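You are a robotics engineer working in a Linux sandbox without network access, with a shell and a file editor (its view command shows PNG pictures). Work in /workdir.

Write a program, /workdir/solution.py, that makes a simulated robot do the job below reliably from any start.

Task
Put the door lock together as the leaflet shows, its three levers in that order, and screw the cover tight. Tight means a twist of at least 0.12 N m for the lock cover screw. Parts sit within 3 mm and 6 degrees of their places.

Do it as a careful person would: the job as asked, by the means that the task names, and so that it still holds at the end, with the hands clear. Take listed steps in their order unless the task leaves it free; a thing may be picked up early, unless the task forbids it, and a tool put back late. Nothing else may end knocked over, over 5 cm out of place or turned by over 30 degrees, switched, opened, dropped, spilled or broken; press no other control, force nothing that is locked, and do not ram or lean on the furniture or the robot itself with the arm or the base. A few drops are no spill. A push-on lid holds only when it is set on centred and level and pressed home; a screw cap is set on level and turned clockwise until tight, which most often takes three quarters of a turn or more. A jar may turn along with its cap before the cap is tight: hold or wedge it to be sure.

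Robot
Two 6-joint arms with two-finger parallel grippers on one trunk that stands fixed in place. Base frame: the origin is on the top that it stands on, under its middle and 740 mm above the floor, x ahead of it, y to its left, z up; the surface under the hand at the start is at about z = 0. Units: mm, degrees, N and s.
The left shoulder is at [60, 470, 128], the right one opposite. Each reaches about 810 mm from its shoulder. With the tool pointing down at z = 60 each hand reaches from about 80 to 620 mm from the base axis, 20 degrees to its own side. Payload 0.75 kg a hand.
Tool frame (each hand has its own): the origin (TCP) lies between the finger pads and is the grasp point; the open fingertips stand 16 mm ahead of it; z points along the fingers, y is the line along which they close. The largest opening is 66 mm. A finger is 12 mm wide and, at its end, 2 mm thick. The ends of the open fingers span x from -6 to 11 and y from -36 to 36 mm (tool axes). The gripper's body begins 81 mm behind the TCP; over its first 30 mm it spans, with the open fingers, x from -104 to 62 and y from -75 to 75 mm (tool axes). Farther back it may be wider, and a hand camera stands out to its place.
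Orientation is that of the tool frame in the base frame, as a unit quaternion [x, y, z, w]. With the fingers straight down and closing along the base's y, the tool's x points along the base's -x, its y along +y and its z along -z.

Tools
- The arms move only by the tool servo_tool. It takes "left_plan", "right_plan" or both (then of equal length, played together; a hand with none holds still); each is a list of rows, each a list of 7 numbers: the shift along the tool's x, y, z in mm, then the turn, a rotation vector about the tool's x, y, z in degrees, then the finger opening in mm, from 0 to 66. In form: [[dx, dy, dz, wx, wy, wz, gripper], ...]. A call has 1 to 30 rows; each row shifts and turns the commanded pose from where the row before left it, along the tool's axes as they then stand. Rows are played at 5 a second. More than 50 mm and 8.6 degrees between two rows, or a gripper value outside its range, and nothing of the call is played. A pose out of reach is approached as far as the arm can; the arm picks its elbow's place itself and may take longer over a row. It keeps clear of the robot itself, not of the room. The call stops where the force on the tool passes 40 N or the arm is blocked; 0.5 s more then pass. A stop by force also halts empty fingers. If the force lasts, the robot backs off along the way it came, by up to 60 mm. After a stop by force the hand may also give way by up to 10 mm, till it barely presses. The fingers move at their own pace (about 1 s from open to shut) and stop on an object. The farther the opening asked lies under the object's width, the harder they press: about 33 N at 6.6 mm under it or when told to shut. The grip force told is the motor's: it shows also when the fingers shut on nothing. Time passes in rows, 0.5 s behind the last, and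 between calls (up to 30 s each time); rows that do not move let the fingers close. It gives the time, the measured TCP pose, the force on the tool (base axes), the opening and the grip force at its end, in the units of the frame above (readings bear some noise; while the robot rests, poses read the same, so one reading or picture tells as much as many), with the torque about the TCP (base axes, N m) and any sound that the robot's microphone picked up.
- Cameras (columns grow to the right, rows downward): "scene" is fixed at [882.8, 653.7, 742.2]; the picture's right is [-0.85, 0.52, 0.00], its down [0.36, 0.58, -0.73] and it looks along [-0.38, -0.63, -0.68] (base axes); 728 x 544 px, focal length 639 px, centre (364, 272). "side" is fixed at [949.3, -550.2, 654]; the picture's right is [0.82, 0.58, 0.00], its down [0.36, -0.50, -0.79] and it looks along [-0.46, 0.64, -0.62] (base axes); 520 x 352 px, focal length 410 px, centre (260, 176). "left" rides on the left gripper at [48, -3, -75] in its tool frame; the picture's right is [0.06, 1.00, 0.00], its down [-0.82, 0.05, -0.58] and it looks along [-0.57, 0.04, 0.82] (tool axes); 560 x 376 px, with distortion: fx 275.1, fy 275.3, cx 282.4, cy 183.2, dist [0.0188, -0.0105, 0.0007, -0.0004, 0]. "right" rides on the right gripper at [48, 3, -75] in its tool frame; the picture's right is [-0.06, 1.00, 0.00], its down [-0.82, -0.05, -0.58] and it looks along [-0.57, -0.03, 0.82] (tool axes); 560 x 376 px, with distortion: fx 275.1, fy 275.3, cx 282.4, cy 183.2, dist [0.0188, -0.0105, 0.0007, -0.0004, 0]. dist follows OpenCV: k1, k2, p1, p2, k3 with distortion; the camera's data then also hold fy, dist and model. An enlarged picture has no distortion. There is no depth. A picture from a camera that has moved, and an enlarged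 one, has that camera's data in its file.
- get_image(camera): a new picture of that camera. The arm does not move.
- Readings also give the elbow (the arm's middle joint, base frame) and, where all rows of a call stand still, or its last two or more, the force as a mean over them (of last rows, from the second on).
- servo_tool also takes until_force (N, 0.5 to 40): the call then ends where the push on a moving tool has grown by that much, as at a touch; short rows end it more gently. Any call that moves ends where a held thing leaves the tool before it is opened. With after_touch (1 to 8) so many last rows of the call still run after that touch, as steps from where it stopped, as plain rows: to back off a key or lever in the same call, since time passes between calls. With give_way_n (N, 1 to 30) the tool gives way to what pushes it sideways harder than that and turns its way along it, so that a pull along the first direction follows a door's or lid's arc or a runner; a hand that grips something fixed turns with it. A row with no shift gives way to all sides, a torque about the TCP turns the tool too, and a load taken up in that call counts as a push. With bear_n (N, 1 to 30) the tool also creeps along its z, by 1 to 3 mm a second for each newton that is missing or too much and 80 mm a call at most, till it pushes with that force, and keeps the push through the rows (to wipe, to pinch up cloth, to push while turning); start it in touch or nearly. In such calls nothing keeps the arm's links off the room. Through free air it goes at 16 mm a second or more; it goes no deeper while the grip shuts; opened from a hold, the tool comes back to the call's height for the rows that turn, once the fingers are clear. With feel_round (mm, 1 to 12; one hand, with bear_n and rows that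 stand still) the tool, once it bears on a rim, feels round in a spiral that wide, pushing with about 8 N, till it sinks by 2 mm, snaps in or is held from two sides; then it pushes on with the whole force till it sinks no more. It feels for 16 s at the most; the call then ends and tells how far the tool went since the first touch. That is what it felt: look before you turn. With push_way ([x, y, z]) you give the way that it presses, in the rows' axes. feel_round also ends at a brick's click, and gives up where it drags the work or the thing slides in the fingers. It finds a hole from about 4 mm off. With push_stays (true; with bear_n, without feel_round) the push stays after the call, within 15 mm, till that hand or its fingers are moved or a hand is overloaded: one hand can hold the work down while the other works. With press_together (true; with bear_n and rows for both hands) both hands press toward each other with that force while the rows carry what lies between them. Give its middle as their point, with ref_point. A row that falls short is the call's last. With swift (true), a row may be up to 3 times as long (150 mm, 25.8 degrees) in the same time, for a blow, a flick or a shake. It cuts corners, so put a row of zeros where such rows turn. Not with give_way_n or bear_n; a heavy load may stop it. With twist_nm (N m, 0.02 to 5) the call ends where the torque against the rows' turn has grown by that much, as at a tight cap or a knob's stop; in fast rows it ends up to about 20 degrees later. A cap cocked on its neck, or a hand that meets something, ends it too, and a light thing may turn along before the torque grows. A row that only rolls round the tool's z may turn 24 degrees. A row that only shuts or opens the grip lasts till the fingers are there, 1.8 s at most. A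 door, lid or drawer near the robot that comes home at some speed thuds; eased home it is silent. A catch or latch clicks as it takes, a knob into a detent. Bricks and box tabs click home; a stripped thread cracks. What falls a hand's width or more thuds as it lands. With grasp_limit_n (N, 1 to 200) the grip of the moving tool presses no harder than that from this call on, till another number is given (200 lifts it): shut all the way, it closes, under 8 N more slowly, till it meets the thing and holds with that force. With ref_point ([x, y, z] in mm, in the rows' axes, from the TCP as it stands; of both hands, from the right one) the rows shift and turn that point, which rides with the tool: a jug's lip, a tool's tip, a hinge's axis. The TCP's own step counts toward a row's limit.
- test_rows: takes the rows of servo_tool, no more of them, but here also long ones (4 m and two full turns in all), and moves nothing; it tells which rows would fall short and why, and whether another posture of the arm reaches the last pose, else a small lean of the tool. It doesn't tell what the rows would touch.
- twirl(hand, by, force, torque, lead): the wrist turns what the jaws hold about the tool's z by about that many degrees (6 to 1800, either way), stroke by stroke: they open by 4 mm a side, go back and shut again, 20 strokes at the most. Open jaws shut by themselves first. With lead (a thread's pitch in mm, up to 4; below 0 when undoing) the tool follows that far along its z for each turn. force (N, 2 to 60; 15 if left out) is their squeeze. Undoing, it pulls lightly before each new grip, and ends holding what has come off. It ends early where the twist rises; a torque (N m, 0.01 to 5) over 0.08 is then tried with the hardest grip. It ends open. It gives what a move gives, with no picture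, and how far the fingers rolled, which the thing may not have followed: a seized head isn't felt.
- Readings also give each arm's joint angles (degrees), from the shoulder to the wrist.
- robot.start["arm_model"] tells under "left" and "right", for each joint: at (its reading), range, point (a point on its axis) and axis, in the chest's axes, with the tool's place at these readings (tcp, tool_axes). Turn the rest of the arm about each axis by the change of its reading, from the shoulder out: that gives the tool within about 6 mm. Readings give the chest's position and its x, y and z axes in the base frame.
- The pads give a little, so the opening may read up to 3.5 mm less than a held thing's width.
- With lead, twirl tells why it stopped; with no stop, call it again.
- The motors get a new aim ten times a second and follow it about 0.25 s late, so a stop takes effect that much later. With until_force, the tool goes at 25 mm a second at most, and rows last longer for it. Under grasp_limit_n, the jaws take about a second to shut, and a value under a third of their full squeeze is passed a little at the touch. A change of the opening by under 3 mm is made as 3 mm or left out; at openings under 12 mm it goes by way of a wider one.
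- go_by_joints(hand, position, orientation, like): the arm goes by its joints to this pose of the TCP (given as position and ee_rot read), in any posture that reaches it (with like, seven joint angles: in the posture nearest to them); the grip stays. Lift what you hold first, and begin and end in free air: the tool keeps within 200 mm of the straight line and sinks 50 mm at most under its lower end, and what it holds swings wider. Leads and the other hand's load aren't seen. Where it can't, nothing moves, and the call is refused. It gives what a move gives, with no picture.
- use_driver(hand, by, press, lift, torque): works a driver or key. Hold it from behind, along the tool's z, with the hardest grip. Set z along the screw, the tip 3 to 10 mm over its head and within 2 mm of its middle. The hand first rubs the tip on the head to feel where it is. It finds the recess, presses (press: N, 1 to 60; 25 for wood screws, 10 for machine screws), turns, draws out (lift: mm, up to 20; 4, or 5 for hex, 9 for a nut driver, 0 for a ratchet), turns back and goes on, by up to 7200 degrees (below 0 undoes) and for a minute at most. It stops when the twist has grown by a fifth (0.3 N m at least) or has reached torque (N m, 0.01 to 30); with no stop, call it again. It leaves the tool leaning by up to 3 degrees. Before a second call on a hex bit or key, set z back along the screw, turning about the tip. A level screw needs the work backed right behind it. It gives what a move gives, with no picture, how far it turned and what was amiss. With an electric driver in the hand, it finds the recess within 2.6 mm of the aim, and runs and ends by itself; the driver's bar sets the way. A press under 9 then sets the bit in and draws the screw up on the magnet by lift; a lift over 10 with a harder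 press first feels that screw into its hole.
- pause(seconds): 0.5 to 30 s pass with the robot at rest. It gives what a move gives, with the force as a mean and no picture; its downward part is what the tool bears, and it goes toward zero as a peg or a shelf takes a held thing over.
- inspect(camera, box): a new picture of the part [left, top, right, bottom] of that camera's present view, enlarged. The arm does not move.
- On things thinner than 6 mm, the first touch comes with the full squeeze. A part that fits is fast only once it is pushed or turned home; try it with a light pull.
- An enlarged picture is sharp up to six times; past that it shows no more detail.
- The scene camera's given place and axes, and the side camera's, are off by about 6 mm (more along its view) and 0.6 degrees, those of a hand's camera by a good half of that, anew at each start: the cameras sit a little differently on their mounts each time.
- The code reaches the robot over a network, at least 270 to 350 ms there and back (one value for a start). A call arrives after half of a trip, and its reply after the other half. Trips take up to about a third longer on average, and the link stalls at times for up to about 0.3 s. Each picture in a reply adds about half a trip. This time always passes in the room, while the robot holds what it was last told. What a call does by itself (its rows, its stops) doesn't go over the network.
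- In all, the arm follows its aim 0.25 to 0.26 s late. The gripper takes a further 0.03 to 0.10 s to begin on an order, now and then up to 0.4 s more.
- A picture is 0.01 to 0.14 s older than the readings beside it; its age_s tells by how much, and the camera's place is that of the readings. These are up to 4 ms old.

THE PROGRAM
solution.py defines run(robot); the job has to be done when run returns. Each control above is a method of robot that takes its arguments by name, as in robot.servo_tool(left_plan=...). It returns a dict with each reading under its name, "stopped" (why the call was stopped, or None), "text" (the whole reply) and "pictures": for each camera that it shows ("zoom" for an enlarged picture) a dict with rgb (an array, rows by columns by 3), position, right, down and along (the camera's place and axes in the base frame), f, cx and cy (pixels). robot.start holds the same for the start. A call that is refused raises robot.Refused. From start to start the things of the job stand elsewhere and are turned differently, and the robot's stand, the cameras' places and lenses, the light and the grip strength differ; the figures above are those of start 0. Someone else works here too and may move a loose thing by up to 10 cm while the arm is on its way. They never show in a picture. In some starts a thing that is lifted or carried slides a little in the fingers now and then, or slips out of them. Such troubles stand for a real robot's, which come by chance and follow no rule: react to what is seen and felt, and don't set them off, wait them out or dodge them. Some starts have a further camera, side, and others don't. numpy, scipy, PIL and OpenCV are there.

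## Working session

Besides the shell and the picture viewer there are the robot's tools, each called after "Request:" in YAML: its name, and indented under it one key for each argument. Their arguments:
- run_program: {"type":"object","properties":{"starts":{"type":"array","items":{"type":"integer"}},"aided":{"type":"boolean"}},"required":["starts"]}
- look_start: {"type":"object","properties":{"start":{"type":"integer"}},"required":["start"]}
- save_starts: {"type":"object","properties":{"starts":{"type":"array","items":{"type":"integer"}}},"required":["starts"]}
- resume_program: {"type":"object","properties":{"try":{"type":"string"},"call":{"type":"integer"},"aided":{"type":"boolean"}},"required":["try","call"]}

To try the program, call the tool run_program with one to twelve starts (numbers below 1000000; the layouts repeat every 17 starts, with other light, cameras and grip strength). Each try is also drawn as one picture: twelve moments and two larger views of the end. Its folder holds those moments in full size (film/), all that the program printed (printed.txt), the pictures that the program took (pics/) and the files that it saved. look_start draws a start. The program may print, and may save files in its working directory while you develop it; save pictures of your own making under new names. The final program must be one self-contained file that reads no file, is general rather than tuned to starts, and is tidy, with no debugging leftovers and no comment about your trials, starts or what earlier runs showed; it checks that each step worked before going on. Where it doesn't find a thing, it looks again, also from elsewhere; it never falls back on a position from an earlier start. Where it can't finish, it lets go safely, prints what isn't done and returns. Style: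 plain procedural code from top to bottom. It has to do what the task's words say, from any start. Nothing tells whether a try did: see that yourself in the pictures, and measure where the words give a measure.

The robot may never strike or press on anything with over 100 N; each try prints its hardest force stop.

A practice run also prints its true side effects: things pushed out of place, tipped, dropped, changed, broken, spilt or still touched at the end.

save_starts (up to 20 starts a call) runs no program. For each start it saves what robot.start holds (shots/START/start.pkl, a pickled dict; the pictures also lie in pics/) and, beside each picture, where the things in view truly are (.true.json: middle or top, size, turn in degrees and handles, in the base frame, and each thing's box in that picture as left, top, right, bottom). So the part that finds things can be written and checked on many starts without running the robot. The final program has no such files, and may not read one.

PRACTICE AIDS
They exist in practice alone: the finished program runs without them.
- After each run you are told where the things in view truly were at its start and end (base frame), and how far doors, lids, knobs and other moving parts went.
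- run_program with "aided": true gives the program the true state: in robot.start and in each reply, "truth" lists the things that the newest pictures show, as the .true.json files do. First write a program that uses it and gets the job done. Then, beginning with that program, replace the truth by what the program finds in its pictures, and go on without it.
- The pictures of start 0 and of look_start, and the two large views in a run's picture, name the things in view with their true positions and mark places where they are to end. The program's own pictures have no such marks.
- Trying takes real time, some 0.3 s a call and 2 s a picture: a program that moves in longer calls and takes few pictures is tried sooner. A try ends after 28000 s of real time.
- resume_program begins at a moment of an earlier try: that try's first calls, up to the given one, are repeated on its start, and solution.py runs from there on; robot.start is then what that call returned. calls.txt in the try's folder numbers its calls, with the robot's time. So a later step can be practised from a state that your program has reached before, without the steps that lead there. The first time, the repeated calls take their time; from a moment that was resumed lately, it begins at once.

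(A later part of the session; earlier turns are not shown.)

```bash
cd /workdir && cat src/60_arm.py src/70_look.py src/72_find.py src/75_paths.py
```

```text
# ---------------------------------------------------------------- moving the arms

FRICTION = np.array([0.17, 0.75, 0.5, 0.16, 0.22, 0.32])
SCATTER = np.array([0.07, 0.15, 0.25, 0.17, 0.17, 0.25])
PASSING = np.array([0.1, 0.12, 0.12, 0.2, 0.2, 0.2])
MOUNTS = {"left": (47.9, -2.78, -75.1, -28.03, -26.46, 83.61), "right": (47.95, 2.76, -75.2, -26.84, -28.51, 90.22)}


def read_tip(reading, hand):
    return frame(Rotation.from_quat(reading[hand + "_ee_rot"]).as_matrix(), reading[hand + "_position"]) @ TIP


def take_reading(reading):
    now["reading"] = reading
    for hand in HANDS:
        q = solve(hand, read_tip(reading, hand))
        if np.isnan(q).any():
            q = np.delete(reading[hand + "_joint angles"], 2) * ((-1, 1, 1, -1, 1, -1) if hand == "left" else 1)
        kept = np.exp(-max(norm(q - joints.get(hand, q)) - 0.2, 0) / 60)
        passing = slots[hand][12:]
        now["cov"][passing] *= kept
        now["cov"][:, passing] *= kept
        now["cov"][passing, passing] += (1 - kept ** 2) * PASSING ** 2
        state[hand] = state[hand] * np.repeat([1, 1, kept], 6)
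        joints[hand] = q
    return reading


def wake(robot):
    for table in (now, state, slots, carrier, joints):
        table.clear()
    now.update(robot=robot, cov=np.zeros((0, 0)), mistaken={}, cast={}, lenses={})
    chest = frame(Rotation.from_matrix(np.transpose(robot.start["chest axes"])).as_matrix(), robot.start["chest position"])
    for hand, side in zip(HANDS, (1, -1)):
        shoulder[hand] = shift(*chest[:3, 3].round()) @ rz(round(heading(chest[:3, 0]))) @ shift(60, 470 * side, 0)
        opening[hand], bias[hand] = 66, np.zeros(6)
        believe(hand, np.zeros(18), np.r_[1, 1, 1, 3, 3, 3, np.full(6, 0.6), PASSING])
    take_reading(robot.start)
    for hand in HANDS:
        lose_track(hand)
    for camera, picture in robot.start["pictures"].items():
        view = view_of(picture)
        pose, tone = view["pose"], view["tone"].reshape(-1, 3)
        now["lenses"][camera] = {key: view[key] for key in ("f", "centre", "size")}
        now["cast"][camera] = np.median(tone[(np.abs(tone[:, 2] - 0.03) < 0.13) & (tone[:, 0] > 4.6)], axis=0) * (0, 1, 1)
        if camera in HANDS:
            mount = inv(TIP) @ nudged(np.eye(4), np.array(MOUNTS[camera]))
            believe(camera + " camera", mount, (4, 3, 4, 0.35, 0.35, 0.35), on=camera)
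        else:
            believe(camera + " camera", pose, (7, 7, 7, 0.6, 0.6, 0.6))


def row(A, B, width):
    step = inv(A @ inv(TIP)) @ B @ inv(TIP)
    return [*map(float, step[:3, 3]), *map(float, turn_of(step)), float(width)]


def between(A, B, mm, degrees):
    """Poses in even steps from A, which is left out, to B."""
    step = gap(A, B)
    n = int(max(1, np.ceil(norm(step[:3]) / mm), np.ceil(norm(step[3:]) / degrees)))
    return [nudged(A, step * k / n) for k in range(1, n + 1)]


def lose_track(hand):
    """After a call that chose its own way, the joints are taken to rest in the middle of their dead bands."""
    command[hand], doubt[hand] = joints[hand] + sag(joints[hand]) + bias[hand], np.ones(6)


def send(hand, aims, rest=1, **options):
    """Play the rows that take the joints' aims through these values."""
    poses = [links(hand, command[hand])[2]]
    for aim in aims:
        poses += between(poses[-1], links(hand, aim)[2], 44, 8.3)
    rows = [row(A, B, opening[hand]) for A, B in zip(poses, poses[1:] + poses[-1:] * rest)]
    for first in range(0, len(rows), 30):
        reading = take_reading(now["robot"].servo_tool(**{hand + "_plan": rows[first:first + 30]}, **options))
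        if reading["stopped"]:
            lose_track(hand)
            return reading
    command[hand] = aims[-1] if len(aims) else command[hand]
    return reading


def lead_of(hand):
    """How far each joint's aim lies ahead of the joint, gravity apart."""
    return command[hand] - joints[hand] - sag(joints[hand]) - bias[hand]


def play(hand, path, width=None, rest=1, free=True, **options):
    """Lead the joint readings along the path, making up for sag and for the friction of joints that turn round."""
    opening[hand] = opening[hand] if width is None else width
    start = anchor = joints[hand]
    lead, aims = lead_of(hand).clip(-FRICTION, FRICTION), []
    for q in path:
        going = np.abs(q - anchor) > 0.03
        lead = np.where(going, np.sign(q - anchor) * FRICTION, lead)
        anchor = np.where(going, q, anchor)
        aims.append(q + sag(q) + bias[hand] + lead)
    reading = send(hand, aims, rest, **options)
    if free and aims and not reading["stopped"]:
        doubt[hand] = doubt[hand] + (0.3 * SCATTER) ** 2 + (0.01 * norm(anchor - start)) ** 2
        gain = np.where(anchor != start, doubt[hand] / (doubt[hand] + SCATTER ** 2), 0)
        bias[hand], doubt[hand] = bias[hand] + gain * (lead_of(hand) - lead), doubt[hand] * (1 - gain)
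    return reading


def glide(hand, T, mm=25, **options):
    """Go straight to T, this many mm a row."""
    return play(hand, [readings_for(hand, pose) for pose in between(tip(hand), T, mm, max(mm / 4, 3))], **options)


def joint_path(hand, start, end):
    for n in itertools.count(max(1, int(np.abs(end - start).max() / 8))):
        path = np.linspace(start, end, n + 1)
        poses = [links(hand, q)[2] for q in path]
        if all(near(A, B, 34, 7.6) for A, B in zip(poses, poses[1:])):
            return list(path[1:])


def settle(hand, T, across, height, degrees=1.0, tries=8):
    """The joints stick and slip: go for T again until the fingertips are there within these bounds."""
    for left in range(tries, -1, -1):
        miss = gap(tip(hand), T)
        ease = 1 if left > tries / 2 else 1.5
        if norm(miss[:2]) < across * ease and abs(miss[2]) < height * ease and norm(miss[3:]) < degrees * ease:
            return True
        if left:
            glide(hand, T, 10)
    return False


def relax(hand):
    """Stop pressing: aim each joint at where it is."""
    send(hand, [joints[hand] + sag(joints[hand]) + bias[hand]])


def set_fingers(hand, width, rest=2, **options):
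    reading = play(hand, [], width, rest, **options)
    return reading[hand + "_gripper_width"]
# ---------------------------------------------------------------- looking


def width_of(hand):
    return round(max(now["reading"][hand + "_gripper_width"], 0) * 2) / 2


def lens(camera):
    """The camera's whole view, as believed, without a picture."""
    return dict(now["lenses"][camera], pose=place(camera + " camera"))


def zoom(camera, points, margin=0.0):
    """An enlarged picture that holds these points and margin mm around them."""
    whole, points = lens(camera), np.reshape(points, (-1, 3))
    pixels = project(whole, points).clip(0, whole["size"])
    border = margin * whole["f"] / norm(points.mean(0) - whole["pose"][:3, 3])
    half = np.clip(((np.ptp(pixels, axis=0) + 2 * border) / whole["size"]).max(), 1 / 6, 1) * whole["size"] / 2
    middle = np.clip((pixels.min(0) + pixels.max(0)) / 2, half, whole["size"] - half)
    corners = [int(v) for v in np.r_[middle - half, middle + half].round()]
    view = view_of(now["robot"].inspect(camera=camera, box=corners)["pictures"]["zoom"])
    view["camera"] = camera
    view["tone"] -= now["cast"][camera]
    return refresh(view)


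def refresh(view):
    """Bring the view's pose, and the hands that may cover it, up to what is now believed."""
    view["pose"] = place(view["camera"] + " camera")
    view["blinds"] = [(gripper(width_of(hand)), inv(view["pose"]) @ tip(hand)) for hand in HANDS if hand != view["camera"]]
    if view["camera"] in HANDS:
        view["blinds"] = [(gripper_in_view(width_of(view["camera"])), inv(state[view["camera"] + " camera"]))]
    return view


@functools.cache
def gripper_in_view(width):
    return dict(gripper(width), **{key: gripper(width)[key][:4] for key in ("bodies", "solids", "balls")})


def corners_of(name, T=None):
    return apply(place(name) if T is None else T, MODELS[name]["corners"])


def radius_of(name):
    return norm(MODELS[name]["corners"], axis=1).max()


def things():
    return [name for name in MODELS if name in state]


def neighbours(name, T=None):
    """The other things close enough to hide some of this one, were it at T with all that rides on it."""
    T = place(name) if T is None else T
    poses = {other: T @ state[other] if carrier[other] == name else place(other)
             for other in things() if other not in (name, "leaflet")}
    return [(MODELS[other], pose) for other, pose in poses.items()
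            if norm(pose[:2, 3] - T[:2, 3]) < radius_of(name) + radius_of(other) + 30]


def accept(name, view, T, info):
    """Enter the pose at which a view shows a thing; one that is far from the belief has been moved."""
    camera, eye = view["camera"] + " camera", view["pose"]
    step = gap(place(name), T)
    surprise = step @ np.linalg.solve(np.eye(6) + info @ spread_of(name, camera), info @ step)
    if surprise > 30:
        loosen(name, adrift(name, norm(step[:3]) + 0.3, norm(step[3:]) + 0.3))
    learn(lambda s: eye @ inv(place(camera, s)) @ place(name, s), chain(name) + chain(camera), T, info)
    refresh(view)
    return surprise


def match(name, view, T, cov, others):
    """The best fit of a thing whose pose is known to this covariance: support, edge length, pose and information."""
    model, radius = MODELS[name], radius_of(name)
    prior = inv(4 * cov + inv(stiffness(0.5, 0.5)))
    sight = unit(T[:3, 3] - view["pose"][:3, 3])
    across, turning = np.trace(cov[:3, :3]) - sight @ cov[:3, :3] @ sight, np.sqrt(np.trace(cov[3:, 3:]))
    doubt = 2.5 * np.hypot(np.sqrt(max(across, 0)), np.radians(turning) * radius / 2)
    grain = float(np.clip(radius / 50, 0.35, 1.5))
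    starts = [(T, float(np.clip(doubt / 2, grain / 2, 2 * grain)))]
    starts += [(T, grain / 2)] if doubt > 3 * grain else []
    if doubt > 3 * grain:
        middle, stride = apply(T, model["points"].mean(0)), np.degrees(2.5 * grain / radius)
        count = int(min(2.5 * np.sqrt(cov[5, 5]), 24) / stride + 0.5)
        reach = min(doubt, 45)
        poses = [nudged(T, np.r_[0, 0, 0, 0, 0, k * stride]) for k in range(-count, count + 1)]
        flat = flatten(view, middle, 1.3 * radius + reach, grain)
        starts += [(pose, 2 * grain) for _, pose in sweep(flat, name, poses, reach, keep=3)]
    fits = [fit_thing(name, pose, view, prior, spread, others, T) for pose, spread in starts]
    return max(fits, key=lambda item: item[0] + 0.02 * (item is fits[0]))


def observe(name, view, least=0.5, astray=np.zeros(6)):
    """Bring a thing's pose up to date from a view, allowing for it to be astray. Tells whether the view shows it."""
    cov = spread_of(name, view["camera"] + " camera") + np.diag(np.square(astray))
    share, length, T, info = match(name, view, place(name), cov, neighbours(name))
    if share < least or length < 120:
        return False
    accept(name, view, T, info)
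    return True


def look_at(camera, name, least=0.5, astray=np.zeros(6)):
    margin = 4 + 2.5 * np.sqrt(np.trace(spread_of(name, camera + " camera")[:3, :3]) + astray[0] ** 2)
    return observe(name, zoom(camera, corners_of(name), min(margin, 50)), least, astray)


def adrift(name, mm, degrees):
    """How far a thing may be astray; furniture stays level."""
    return np.repeat([mm, degrees], 3) * ((1, 1, 0, 0, 0, 1) if name in FURNITURE else 1)


def calibrate_fingers(hand):
    """Find where the hand's camera sits relative to its fingertips."""
    camera = hand + " camera"
    for width in (66, 30):
        set_fingers(hand, width, 5)
        model = fingers(width_of(hand))
        view = zoom(hand, apply(tip(hand), [(0, y, -8) for y in (-width / 2, width / 2)]), 19)
        view.update(pose=state[camera], blinds=[])
        grid = itertools.product((-8, -4, 0, 4, 8), (-4, 0, 4), (-4, 4)) if width == 66 else [(0, 0, 0)]
        fits = [fit(model, shift(*start), view, stiffness(6, 0.5), 2 if width == 66 else 0.7, anchor=np.eye(4))
                for start in grid]
        T, info = max(fits, key=lambda item: support(model, item[0], view, slack=2)[0])
        if support(model, T, view)[0] > 0.4:
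            learn(lambda s: view["pose"] @ inv(s[camera]), [camera], T, info)
    set_fingers(hand, 66)


# ---------------------------------------------------------------- finding things

MIDDLES = {name: (model["corners"].min(0) + model["corners"].max(0)) / 2 for name, model in MODELS.items()}
SIZES = {name: norm(model["corners"] - MIDDLES[name], axis=1).max() for name, model in MODELS.items()}
SURE, LIKELY = 0.68, {"leaflet": 0.3, "parts board": 0.36, "tool board": 0.36, "case": 0.45, "driver": 0.45}
HEIGHTS = {"case": 25, "parts board": 9, "tool board": 9, "leaflet": 0, "driver": 105}


def lying(name, point, attitude, yaw):
    """A thing in this attitude with its middle over the point."""
    if name in HEIGHTS:
        return shift(*point[:2], 12 * (name == "driver")) @ rz(yaw)
    return shift(*point) @ rz(yaw) @ attitude @ shift(*-MIDDLES[name])


def known_parts(name):
    return [(MODELS[other], place(other)) for other in things() if other not in FURNITURE[:3] and name not in chain(other)]


def riders_of(name, T):
    return [(MODELS[other], T @ state[other]) for other in things() if carrier[other] == name]


def spots(name, view, middle, reach):
    """Places within reach of middle that look most like the thing, the best first."""
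    if name == "leaflet":
        return [np.array([middle[0], y, 0]) for y in (0, 80, -80, 160, -160)]
    middle, grain = np.r_[middle[:2], HEIGHTS.get(name, 13)], float(np.clip(SIZES[name] / 20, 1.2, 6))
    flat = flatten(view, middle, reach + SIZES[name], grain, known_parts(name))
    poses = [lying(name, middle, np.eye(4), yaw) for yaw in range(0, 360, 360 if name in SCREWS else 10)]
    found = sweep(flat, name, poses, reach, 40, False)
    points = [(score, shift(*apply(T, MIDDLES[name])[:2], middle[2])) for score, T in found]
    return [T[:3, 3] for _, T in distinct(points, 10 if SIZES[name] < 16 else 6, 8 + 0.3 * SIZES[name], 1)]


def rested(name, T, eye):
    """T slid down the line of sight until the thing rests on the bench or the furniture."""
    ray = unit(apply(T, MIDDLES[name]) - eye)
    scene = [(MODELS[other], place(other), radius_of(other)) for other in FURNITURE[:3] if other in state]
    T = shift(*ray * (60 - corners_of(name, T)[:, 2].min()) / ray[2]) @ T
    for _ in range(7):
        T = shift(*ray * room(MODELS[name], T, scene)) @ T
    return T


def rated(name, view, T, spread, prior):
    """Fit a thing from T: its score, pose and information."""
    share, length, T, info = fit_thing(name, T, view, prior, spread, neighbours(name, T), T)
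    whole = evidence(MODELS[name], T, dict(view, blinds=[]), riders_of(name, T))[1].sum()
    clash = any(apart(MODELS[name], T, *other, 0) < -2.5 for other in known_parts(name)) if SIZES[name] < 16 else False
    return share * (0.4 + 0.6 * painted(name, T, view)) * min(1, 0.3 + length / max(whole, 1)) * (not clash), T, info


def first_spread(name):
    return (25, 25, 0.2, 0.05, 0.05, 8) if name in FURNITURE else (8, 8, 2, 3, 3, 15) if name == "driver" else (8, 8, 5, 15, 15, 15)


def search(name, view, point, attitudes):
    """The best fit of a thing near the point, in any of these attitudes and at any turn."""
    size, eye = SIZES[name], view["pose"][:3, 3]
    grain, reach = float(np.clip(size / 36, 0.45, 3.5)), min(8 + 0.35 * size, 45)
    flat = flatten(view, point, 1.15 * size + reach, grain, known_parts(name))
    yaws = np.arange(76, 105, 4) if name == "leaflet" else np.arange(0, 360, max(np.degrees(3 * grain / size), 4))
    poses = [lying(name, point, attitude, yaw) for attitude in attitudes for yaw in yaws]
    prior = np.diag(1 / np.array(first_spread(name)) ** 2)
    starts = [T if name in HEIGHTS else rested(name, T, eye) for _, T in sweep(flat, name, poses, reach, 6)]
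    return max((rated(name, view, T, 2 * grain, prior) for T in starts), key=lambda item: item[0])


def find_with(name, camera, middle, reach):
    """Look for a thing around middle with one camera, and enter it if it is there."""
    size, results = SIZES[name], []
    wide = zoom(camera, np.r_[middle[:2], HEIGHTS.get(name, 13)] + fence(reach, reach, 0), size / 2)
    points = [point for point in spots(name, wide, middle, reach)
              if not any(norm(point[:2] - other[:2]) < 12 for other in now["mistaken"].get(name, []))]
    for point in points:
        view = wide if name == "leaflet" else zoom(camera, point, 14 + 1.35 * size)
        results.append((*search(name, view, point, ATTITUDES[name][0]), view, point))
        if results[-1][0] > SURE:
            break
    results.sort(key=lambda item: -item[0])
    for *_, view, point in results[:3]:
        if len(ATTITUDES[name]) > 1 and max(item[0] for item in results) < SURE:
            results.append((*search(name, view, point, ATTITUDES[name][1]), view, point))
    score, T, info, view, _ = max(results, key=lambda item: item[0], default=(0,) * 5)
    if score < LIKELY.get(name, 0.55):
        return False
    enter(name, view, T, info)
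    return True


def enter(name, view, T, info):
    believe(name, T, first_spread(name))
    accept(name, view, T, info)


def zones_for(name):
    """The middles of the bench's quarters, the one where the thing is expected first."""
    if name == "leaflet":
        return [np.array([180, 0, 0])]
    side = 0 if name == "case" else 1 if name in ("tool board", "driver", "cover", *SCREWS) else -1
    return [np.array([475, y, 0]) for y in sorted((-270, 0, 300), key=lambda y: abs(y - 280 * side))]


def fixed_cameras():
    return [camera for camera in now["lenses"] if camera not in HANDS]


def find_from_afar(name, zones):
    return any(find_with(name, camera, middle, 190) for middle in zones for camera in fixed_cameras())
# ---------------------------------------------------------------- keeping clear


def load_of(hand):
    return next((name for name in things() if carrier[name] == hand), None)


def surroundings(*left_out):
    """The placed models of everything that does not ride on a hand."""
    return [(MODELS[name], place(name), radius_of(name)) for name in things()
            if name not in left_out and carrier[name] not in HANDS]


def room(model, T, scene, far=30.0):
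    """The gap between a placed model and the bench or anything in the scene."""
    corners = apply(T, model["corners"])
    low, high = corners.min(0), corners.max(0)
    far = min(far, low[2])
    for other, pose, radius in scene:
        if (pose[:3, 3] + radius + max(far, 0) > low).all() and (pose[:3, 3] - radius - max(far, 0) < high).all():
            far = apart(model, T, other, pose, far)
    return far


def arm_room(hand, q):
    """The gap between the arm's links and the leaflet, the one thing tall enough to meet them."""
    if "leaflet" not in state:
        return 100.0
    elbow, wrist, fingertips = links(hand, q)
    knots = [shoulder[hand][:3, 3], elbow[:3, 3], wrist[:3, 3], apply(fingertips, (0, 0, -150))]
    points = apply(inv(place("leaflet")), np.vstack([np.linspace(a, b, 16) for a, b in zip(knots, knots[1:])]))
    edges = MODELS["leaflet"]["points"][::2]
    return np.sqrt(((points[:, None] - edges) ** 2).sum(2).min()) - 40


def strain(hand, T):
    """0 for a pose that the arm holds with ease, rising to 1 at the limits of its reach and joints."""
    q = solve(hand, T) - state[hand][:6]
    margin = np.minimum(q - LIMITS[0], LIMITS[1] - q).min(-1)
    return np.nan_to_num(np.max([0 * margin, (58 - q[..., 2]) / 32, 1 - margin / 12, (32 - q[..., 4]) / 18], axis=0), nan=9)


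def raised(q, degrees):
    return q + np.array([0, -1, 0.2, 0, 0.8, 0]) * degrees


def travel(hand, T, width=None):
    """Go to T by the joints, as high above the things as it takes."""
    goal = readings_for(hand, T)
    scene, load = surroundings(), load_of(hand)
    model = gripper(round(max(width or opening[hand], width_of(hand))))

    def free(q):
        pose = links(hand, q + joint_errors(hand, q))[2]
        least = room(model, pose, scene)
        return room(MODELS[load], pose @ state[load], scene, least) if load else least

    needed, best = min(free(joints[hand]) - 1, free(goal) - 1, 20), None
    for lift in (0, 4, 8, 14, 22, 32):
        knots = [joints[hand], raised(joints[hand], lift), raised(goal, lift), goal] if lift else [joints[hand], goal]
        path = [q for a, b in zip(knots, knots[1:]) for q in joint_path(hand, a, b)]
        least = min(map(free, path))
        if best is None or least > best[0]:
            best = least, path
        if least >= needed:
            break
    if play(hand, best[1], width)["stopped"]:
        raise Trouble("the %s arm was stopped on its way" % hand)


def park(hand):
    travel(hand, shift(330, 560 * np.sign(shoulder[hand][1, 3]), 200) @ DOWN)


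def facing_pose(hand, point, lean, roll):
    """The hand at the point, leaning outward from its shoulder and rolled about its own axis."""
    return shift(*point) @ rz(heading(point - shoulder[hand][:3, 3])) @ ry(-lean) @ rz(roll) @ DOWN


def lookout(hand, point, distance, roll=0.0):
    """A free pose from which the hand's camera sees the point between the open fingers, from about that far."""
    scene, choices = surroundings(), []
    for farther, lean, rolled in itertools.product((0, 30, 70, 120), range(0, 50, 8), (0, -40, 40, 180)):
        sight = apply(shift(*state[hand + " camera"][:3, 3]) @ ry(-20), (0, 0, distance + farther))
        T = facing_pose(hand, point, lean, roll + rolled) @ shift(*-sight)
        cost = strain(hand, T)
        if cost < 0.8:
            choices.append((cost + lean / 40 + farther / 40 + abs(rolled) / 60, T))
    for _, T in sorted(choices, key=lambda item: item[0]):
        if room(gripper(66), T, scene) >= 24 and arm_room(hand, readings_for(hand, T)) > 5:
            return T
    raise Trouble("the %s hand finds no place to look from" % hand)
```

```bash
cd /workdir && cat src/80_grips.py src/82_pick.py src/84_seat.py src/86_case.py
```

```text
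# ---------------------------------------------------------------- ways to hold a thing, and its seat in the case


def pinches(points, spins, width, depths, leans=range(-50, 51, 10), cost=0.0):
    """Rows of (pose of the fingertips on the thing, its width there, cost); a deep grip is better than a shallow one."""
    return [(shift(*point) @ spin @ ry(lean) @ rz(flip) @ DOWN @ shift(0, 0, depth), width, cost + (max(depths) - depth) / 6)
            for point, spin, lean, flip, depth in itertools.product(points, spins, leans, (0, 180), depths)]


def around(axis, step=15):
    return [axis(a) for a in range(0, 360, step)]


ROUND = range(-180, 180, 10)
GRIPS = {
    "latch": pinches(dots((-12, -4, 6), 0, 4.6), around(rx, 180), 8.1, (-0.5, 1, 2.5), ROUND)
    + pinches(dots((-12, -4, 6), 0, 4.6), [rx(90), rx(-90)], 9.3, (0.5, 2)),
    "follower": pinches([(0, 0, 12)], around(rz), 16.1, (0, 2, 4))
    + pinches([(0, 0, 7.8)], [rz(90)], 32, (1.5, 3), ROUND, 1.0) + pinches([(0, 0, 3)], [rx(180)], 14.1, (1.5,), cost=0.5),
    "spring": pinches([(0, 0, 0)], around(rx, 10), 9.8, (1, 2.2)),
    "dead bolt": pinches(dots((-36, -33), 0, 9), [rx(0)], 21.8, (0, 1.5)) + pinches([(-52, 0, 7)], [rx(0)], 21.8, (0, 3), cost=0.8)
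    + pinches([(-38, 0, 6.2)], around(rx, 180), 21.8, (0, 3), ROUND, 0.6) + pinches([(-38, 0, 6.2)], [rx(90), rx(-90)], 12.5, (0, 4)),
    **dict.fromkeys(LEVERS, pinches(dots((-10, -2), 0, 1.5), around(rx, 180), 20.2, (0, 1, 2.5), ROUND)
                    + pinches([(5, 0, 1.5)], [rx(90), rx(-90)], 3, (0, 3))),
    "cover": pinches([(2, 2, 9)], around(rz), 22.2, (0, 2, 4)),
    **dict.fromkeys(SCREWS, pinches([(0, 0, 11.8)], around(rz, 10), 9, (0.5, 1.5), range(0, 121, 8))),
    "driver": pinches([(0, 0, 72)], around(rz, 180), 32.2, (8,), [0]) + pinches([(0, 0, 72)], [rz(90), rz(-90)], 34.4, (8,), [0]),
    "case": pinches(dots((-58, -30, 0, 30, 58), (-45.5, 45.5), 40), [rz(0)], 3, (4, 7), range(-40, 41, 10))
    + pinches(dots(71.5, (-30, 0, 30), 40), [rz(90)], 3, (4, 7), range(-40, 41, 10))}
GRIPS = {name: tuple(map(np.array, zip(*rows))) for name, rows in GRIPS.items()}

SEATS = {"latch": shift(-32, 27, FLOOR), "follower": shift(2, 2, FLOOR) @ rz(46), "spring": shift(37.2, 27.1, FLOOR + 4.9),
         "dead bolt": shift(-26, -26, FLOOR), **{name: shift(-5, -26, FLOOR + 3 + 3 * k) for k, name in enumerate(LEVERS)},
         "cover": shift(0, 0, WALL + 0.2), **{name: shift(x, y, 42.8) for name, (x, y) in zip(SCREWS, SCREW_HOLES)}}
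ALIKE = {"follower": around(rz, 180), "spring": [a @ b for a in around(rz, 180) for b in around(rx, 10)],
         **dict.fromkeys(SCREWS, around(rz, 10))}
# How high above its seat a part may be let go, and by how much it may be rolled on its way in.
DROPS = {"spring": (2.5, 3.5, 4.5), "dead bolt": (0, 1.5, 3, 4.5), **dict(zip(LEVERS, ((5, 6.5, 8), (2, 3.5, 5), (0, 1, 2.5))))}
ROLLS = {"latch": (0, -4, 4), "dead bolt": (0, -4, 4), **dict.fromkeys(LEVERS, (0, -5, 5))}


def slant(T):
    """The cost of a hand that leans, above all sideways."""
    lean, side = np.degrees(np.arccos((-T[..., 2, 2]).clip(-1, 1))), np.degrees(np.arcsin(np.abs(T[..., 2, 1]).clip(0, 1)))
    return np.where(lean < 58, (lean / 40) ** 3 + np.minimum((side / 7) ** 2, side / 12), np.inf)


def effort(hand, T):
    """The cost of holding the hand at T, or at each pose of a stack."""
    hard = strain(hand, T)
    return np.where(hard < 0.85, 4 * hard ** 2, np.inf) + slant(T)


def seatings(name):
    """The poses, in the case's frame, in which a part may be brought to its seat."""
    return np.array([SEATS[name] @ rx(roll) @ alike for roll in ROLLS.get(name, [0]) for alike in ALIKE.get(name, [np.eye(4)])])


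def filled_case(name, T):
    """The case at T with the parts that go in before this one."""
    before = list(SEATS)[:list(SEATS).index(name)]
    return [(MODELS["case"], T, radius_of("case"))] + [(MODELS[part], T @ SEATS[part], radius_of(part)) for part in before]


def drop_for(name, seating, grip, width):
    """How high above its seat a part in this grip is best let go, and the cost of the fingers' want of room there."""
    scene, choices = filled_case(name, np.eye(4)), []
    for drop in DROPS.get(name, [0]):
        free = room(gripper(round(width + 1.5)), shift(0, 0, drop) @ seating @ grip, scene, 2.5)
        choices.append((tightness(free) + drop / 8, drop))
        if free >= 2.5:
            break
    return min(choices)


def tightness(free):
    return np.inf if free < 0.1 else (2.5 - min(free, 2.5)) ** 2 / 4


@functools.cache
def seatable(name):
    """Rows of (grip, pose of the fingertips in the case's frame, cost) that bring a part to its seat."""
    poses, widths, _ = GRIPS[name]
    known, out = {}, []
    for seating in seatings(name):
        tips = seating @ poses
        for k in np.flatnonzero((tips[:, 2, 2] < -0.55) & (np.abs(tips[:, 2, 1]) < 0.088)):
            key = tuple(tips[k].round(1).flat)
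            if key not in known:
                cost, drop = drop_for(name, seating, poses[k], widths[k]) if fits_between(name, k) else (np.inf, 0)
                known[key] = shift(0, 0, drop) @ tips[k], cost
            if known[key][1] < np.inf:
                out.append((k, *known[key]))
    return tuple(map(np.array, zip(*out)))


@functools.cache
def fits_between(name, k):
    """Whether the fingers touch the thing only where they are meant to."""
    poses, widths, _ = GRIPS[name]
    return name == "spring" or apart(fingers(widths[k] + 1), poses[k], MODELS[name], np.eye(4), 1) > 0
# ---------------------------------------------------------------- picking up and putting down


def backed(T, mm):
    """T moved up by mm, square to the line along which the fingers close."""
    return shift(*unit(UP - T[2, 1] * T[:3, 1]) * mm) @ T


def grip_room(name, T, k, scene):
    """The cost of the fingers' want of room in taking grip k on a thing at T, and the opening to come with."""
    pose, width, choices = T @ GRIPS[name][0][k], GRIPS[name][1][k], []
    free = room(gripper(round(width)), pose, scene, 2.5) if fits_between(name, k) else 0
    for spare, cost in ((15, 0), (9, 0.4), (5, 1.5)) if free > 0.1 else ():
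        model, least = gripper(round(width + spare)), free
        for mm in (0, 6, 15, 35):
            least = room(model, backed(pose, mm), scene + [(MODELS[name], T, radius_of(name))], least)
        choices.append((tightness(least) + cost, round(width + spare)))
        if least >= free - 0.2:
            break
    return min(choices, default=(np.inf, 66))


def best_grip(hand, name, T, later, tries=120):
    """The cost, number and opening of the best grip on a thing at T; later is what each grip costs afterwards."""
    poses, _, extra = GRIPS[name]
    costs, scene, best = extra + later + effort(hand, T @ poses), surroundings(name), (np.inf, 0, 66)
    for k in np.argsort(costs)[:tries]:
        if costs[k] >= best[0]:
            break
        cost, width = grip_room(name, T, k, scene)
        if costs[k] + cost < best[0] and arm_room(hand, readings_for(hand, T @ poses[k])) > 0:
            best = costs[k] + cost, k, width
    return best


def seat_costs(hand, name):
    """What it costs to bring a part to its seat, for each grip."""
    k, tips, costs = seatable(name)
    out = np.full(len(GRIPS[name][0]), np.inf)
    np.minimum.at(out, k, costs + effort(hand, place("case") @ tips))
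    return out


def reach_for(hand, name, k, width):
    """Bring the open fingers to grip k, looking at the thing on the way down."""
    def pose():
        return place(name) @ GRIPS[name][0][k]
    travel(hand, backed(pose(), 45), 66)
    if not look_at(hand, name):
        raise Trouble("the %s is not where it was" % name)
    glide(hand, backed(pose(), 16), 15, width=width)
    settle(hand, backed(pose(), 14), 2.5, 4, 2)
    if not look_at(hand, name, 0.45):
        raise Trouble("the %s is not where it was" % name)
    glide(hand, backed(pose(), 2), 6)
    settle(hand, pose(), 1.2, 0.7, 1.2, 12)


def grasp(hand, name, k):
    """Shut the fingers on the thing."""
    width = set_fingers(hand, 0, 3)
    if not -4.5 < width - GRIPS[name][1][k] < 2.5:
        raise Trouble("the fingers did not get hold of the %s" % name)


def pick(hand, name, k, width):
    reach_for(hand, name, k, width)
    grasp(hand, name, k)
    hand_over(name, hand)
    loosen(name, (0.8, 1.2, 0.8, 2, 2, 3))
    glide(hand, shift(0, 0, 35) @ tip(hand), 12)
    check_load(hand, name)


def check_load(hand, name):
    """See how the thing now lies in the fingers."""
    for spread in ((0.3, 0.1, 0.3, 0.3, 1, 0.3), (4, 1, 4, 3, 10, 3)):
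        loosen(name, spread)
        if width_of(hand) > 1 and look_at(hand, name):
            return
    raise Trouble("the %s is not in the fingers as it should be" % name)


def let_go(hand, width, onto=None):
    """Open the fingers without a jerk and draw them up."""
    relax(hand)
    load = load_of(hand)
    if load:
        hand_over(load, onto)
        loosen(load, (0.8, 0.8, 1.5, 2, 2, 2))
    set_fingers(hand, width, 3)
    start = tip(hand)
    play(hand, [readings_for(hand, backed(start, mm)) for mm in (4, 8, 13, 20, 30, 42)], free=False)
# ---------------------------------------------------------------- bringing a part to its seat

# The height above its seat at which a part first meets the case.
ENTRIES = {"latch": 15.6, "follower": 4.6, "spring": 12.3, "dead bolt": 22, **dict(zip(LEVERS, (19, 16, 13))), "cover": 6.2,
           **dict.fromkeys(SCREWS, 3.4)}


def seat_plan(hand, name):
    """The cost, pose and drop of the best way to seat a part as it lies in the fingers."""
    grip, options = inv(state[name]), seatings(name)
    costs, choices = effort(hand, place("case") @ options @ grip), []
    for i in np.argsort(costs)[:4]:
        cost, drop = drop_for(name, options[i], grip, width_of(hand) + 1)
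        choices.append((costs[i] + cost, options[i], drop))
    return min(choices, key=lambda item: item[0])


def look_at_seat(hand, name):
    """See the held part and the case under it in the same light."""
    check_load(hand, name)
    seat = corners_of(name, place("case") @ SEATS[name])
    return observe("case", zoom(hand, np.vstack([seat, corners_of("case")[8:16]]), 10))


def sink(hand, goal, drop):
    """Lower the part in short steps, bearing lightly and steering where it catches; the height that is left."""
    push, caught = np.zeros(3), 0
    while caught < 7:
        left = tip(hand)[2, 3] - goal(drop)[2, 3]
        if left < 0.7:
            break
        play(hand, [readings_for(hand, shift(*push) @ goal(drop + max(left - 3.5, -0.3)))], free=False)
        miss = gap(tip(hand), goal(drop))
        now["sink"] = miss, push
        if left + miss[2] > 0.8:
            push, caught = push / 2, 0
        else:
            push, caught = (push + np.r_[0.7 * miss[:2], -1.2]).clip(-4, 4), caught + 1
    return tip(hand)[2, 3] - goal(drop)[2, 3]


def insert(hand, name):
    cost, seating, drop = seat_plan(hand, name)

    def goal(height):
        return place("case") @ shift(0, 0, height) @ seating @ inv(state[name])
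    travel(hand, goal(ENTRIES[name] + 16))
    look_at_seat(hand, name)
    for attempt in range(4):
        glide(hand, goal(ENTRIES[name] + 5), 6)
        look_at_seat(hand, name)
        settle(hand, goal(ENTRIES[name] + 2.5), 0.7, 1.5, 0.6, 10)
        if sink(hand, goal, drop) < 1.2:
            break
        look_at_seat(hand, name)
    look_at_seat(hand, name)
    let_go(hand, width_of(hand) + 5, "case")
    set_fingers(hand, 66, 4)
    look_at(hand, "case")
    look_at(hand, name)
# ---------------------------------------------------------------- bringing the case within a hand's reach


def span_costs(hand, cells, tips, costs):
    """For each (x, y, yaw) of the case, the least cost of having the hand at any of these poses in the case's frame."""
    wrists = (tips @ inv(TIP) @ shift(0, 0, -WRIST))[:, :3, 3]
    order = np.argsort(costs)
    order = order[np.unique((wrists[order] / 18).round(), axis=0, return_index=True)[1]]
    toward = (complex(*shoulder[hand][:2, 3]) - cells[:, 0] - 1j * cells[:, 1]) * np.exp(-1j * np.radians(cells[:, 2]))
    spans = distance.cdist(np.column_stack([toward.real, toward.imag, np.full(len(cells), shoulder[hand][2, 3])]), wrists[order])
    return (costs[order] + np.interp(spans, (550, 570, 583, 592, 598, 700), (0, 0.3, 1, 2.2, 8, 60))).min(1)


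def work_costs(hand, names, cells):
    """For each (x, y, yaw) of the case, the cost of fitting these parts with this hand."""
    total = np.zeros(len(cells))
    for name in names:
        k, tips, costs = seatable(name)
        poses, _, extra = GRIPS[name]
        picks = np.minimum(effort(hand, place(name) @ poses), 3) if name in state else 0 * extra
        total += span_costs(hand, cells, tips, costs + extra[k] + picks[k] + slant(tips))
        if name in SCREWS:
            total += 2 * span_costs(hand, cells, (SEATS[name] @ shift(0, 0, 14) @ GRIPS["driver"][0])[:1], np.zeros(1))
    return total


def bench_room(cells):
    """For each (x, y, yaw) of the case, its gap to the other things on the bench."""
    free = np.ones((700, 500), np.uint8)
    for name in things():
        if not set(chain(name)) & {"case", *HANDS}:
            cv2.fillConvexPoly(free, cv2.convexHull((corners_of(name)[:, :2] / 2 + (0, 350)).round().astype(np.int32)), 0)
    gaps = 2 * cv2.distanceTransform(free, cv2.DIST_L2, 5)
    ends = np.array([95 + 70j, -95 + 70j, -95 - 70j, 95 - 70j])
    outline = np.linspace(ends, np.roll(ends, 1), 14, endpoint=False).ravel()
    points = (cells[:, :1] + 1j * cells[:, 1:2] + outline * np.exp(1j * np.radians(cells[:, 2:]))) / 2 + 350j
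    return gaps[points.imag.round().astype(int).clip(0, 699), points.real.round().astype(int).clip(0, 499)].min(1)


def case_route(hand, names):
    """Poses that take the case, clear of the other things, to where the hand can fit these parts best."""
    T = place("case")
    steps = np.arange(-18, 19)
    grid = np.stack(np.meshgrid(T[0, 3] + 10 * steps, T[1, 3] + 12 * steps, heading(T[:3, 0]) + 6 * steps, indexing="ij"), -1)
    here = (18, 18, 18)
    gaps = bench_room(grid.reshape(-1, 3)).reshape(grid.shape[:3])
    allowed = (gaps >= min(4, gaps[here])) & (grid[..., 0] <= max(T[0, 3], 520))
    toll = np.where(allowed, 0.01 * (12 - gaps).clip(0), np.inf)
    moves = np.stack(np.meshgrid(*[(-1, 0, 1)] * 3, indexing="ij"), -1)
    fares = norm(moves * (0.04, 0.05, 0.12), axis=-1)
    costs = np.full(gaps.shape, np.inf)
    costs[here] = 0
    for _ in range(36):
        costs = np.minimum(costs, ndimage.grey_erosion(costs, structure=-fares, mode="nearest") + toll)
    reached = np.isfinite(costs)
    totals = costs + 0.8 * (costs > 0)
    totals[reached] += work_costs(hand, names, grid[reached]) + 0.03 * (12 - gaps[reached]).clip(0)
    route = [np.unravel_index(totals.argmin(), totals.shape)]
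    while route[-1] != here:
        nearby = [tuple(cell) for cell in (route[-1] + moves.reshape(-1, 3)).clip(0, 36)]
        route.append(min((costs[cell] + fare, cell) for cell, fare in zip(nearby, fares.flat) if cell != route[-1])[1])
    now["plan"] = totals.min(), totals[here]
    return [shift(*grid[cell][:2], 0) @ rz(grid[cell][2]) for cell in route[-2::-1]]


def slide_case(step, pivot):
    """Take it that the case went along with this step of a point on it."""
    state["case"] = shift(*pivot[:2] + step[:2], 0) @ rz(step[5]) @ shift(*-pivot[:2], 0) @ state["case"]
    slip = np.r_[np.radians(np.cross(UP, state["case"][:3, 3] - pivot)), UP] * (2 + 0.3 * abs(step[5]) + 0.1 * norm(step[:3]))
    loosen("case", np.outer(slip, slip) + np.diag([2.0, 2.0, 0, 0, 0, 0]))


def drag_case(hand, route):
    """Take the case by a post, or by the cover's boss, and lead it along as much of the route as one grip allows."""
    handle, T = "cover" if carrier.get("cover") == "case" else "case", place("case")
    grips = inv(T) @ place(handle) @ GRIPS[handle][0]
    step = gap(T, route[min(5, len(route) - 1)])
    spin, arms = 65 * np.radians(step[5]), grips[:, :3, 3] @ T[:3, :3].T
    twist = np.abs(65 * spin - np.cross(arms, step[:3])[:, 2]) / np.hypot(norm(step[:2]), spin)
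    later = np.mean([np.minimum(effort(hand, pose @ grips), 6) for pose in route[:14]], axis=0)
    cost, k, width = best_grip(hand, handle, place(handle), 2 * later + twist / 20)
    if cost == np.inf:
        raise Trouble("the %s hand cannot get at the case" % hand)
    reach_for(hand, handle, k, width)
    grasp(hand, handle, k)
    unloaded, stuck = bias[hand], 0
    try:
        while route and stuck < 4:
            T, start = place("case"), tip(hand)
            left = np.array([norm(gap(T, pose) * (1, 1, 0, 0, 0, 1.5)) for pose in route])
            route = route[left.argmin():]
            stuck = 0 if left.argmin() else stuck + 1
            if len(route) == 1 and left.min() < 6:
                break
            goal = route[min(2, len(route) - 1)] @ inv(T) @ start
            goal = rz(gap(start, goal)[5] + heading(start[:2, 1]) - heading(T[:2, :2] @ grips[k][:2, 1])) @ T @ grips[k] * (1, 1, 1, 0) \
                + np.outer(goal[:, 3], (0, 0, 0, 1))
            if effort(hand, goal) == np.inf or room(gripper(width_of(hand)), goal, surroundings(*SEATS, "case")) < 3:
                break
            doubt[hand] = 3 * SCATTER ** 2
            reading = glide(hand, goal, 8)
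            slide_case(gap(start, tip(hand)), start[:3, 3])
            if reading["stopped"] or not any(look_at(camera, "case", 0.45) for camera in fixed_cameras() + [hand]):
                break
    finally:
        bias[hand] = unloaded
        let_go(hand, width)
        loosen("case", (1.5, 1.5, 0, 0, 0, 1.5))
    look_at(hand, "case")


def bring_case(hand, names):
    """Move the case until the hand can fit these parts with ease."""
    for _ in range(7):
        route = case_route(hand, names)
        if not route:
            return
        drag_case(hand, route)
```

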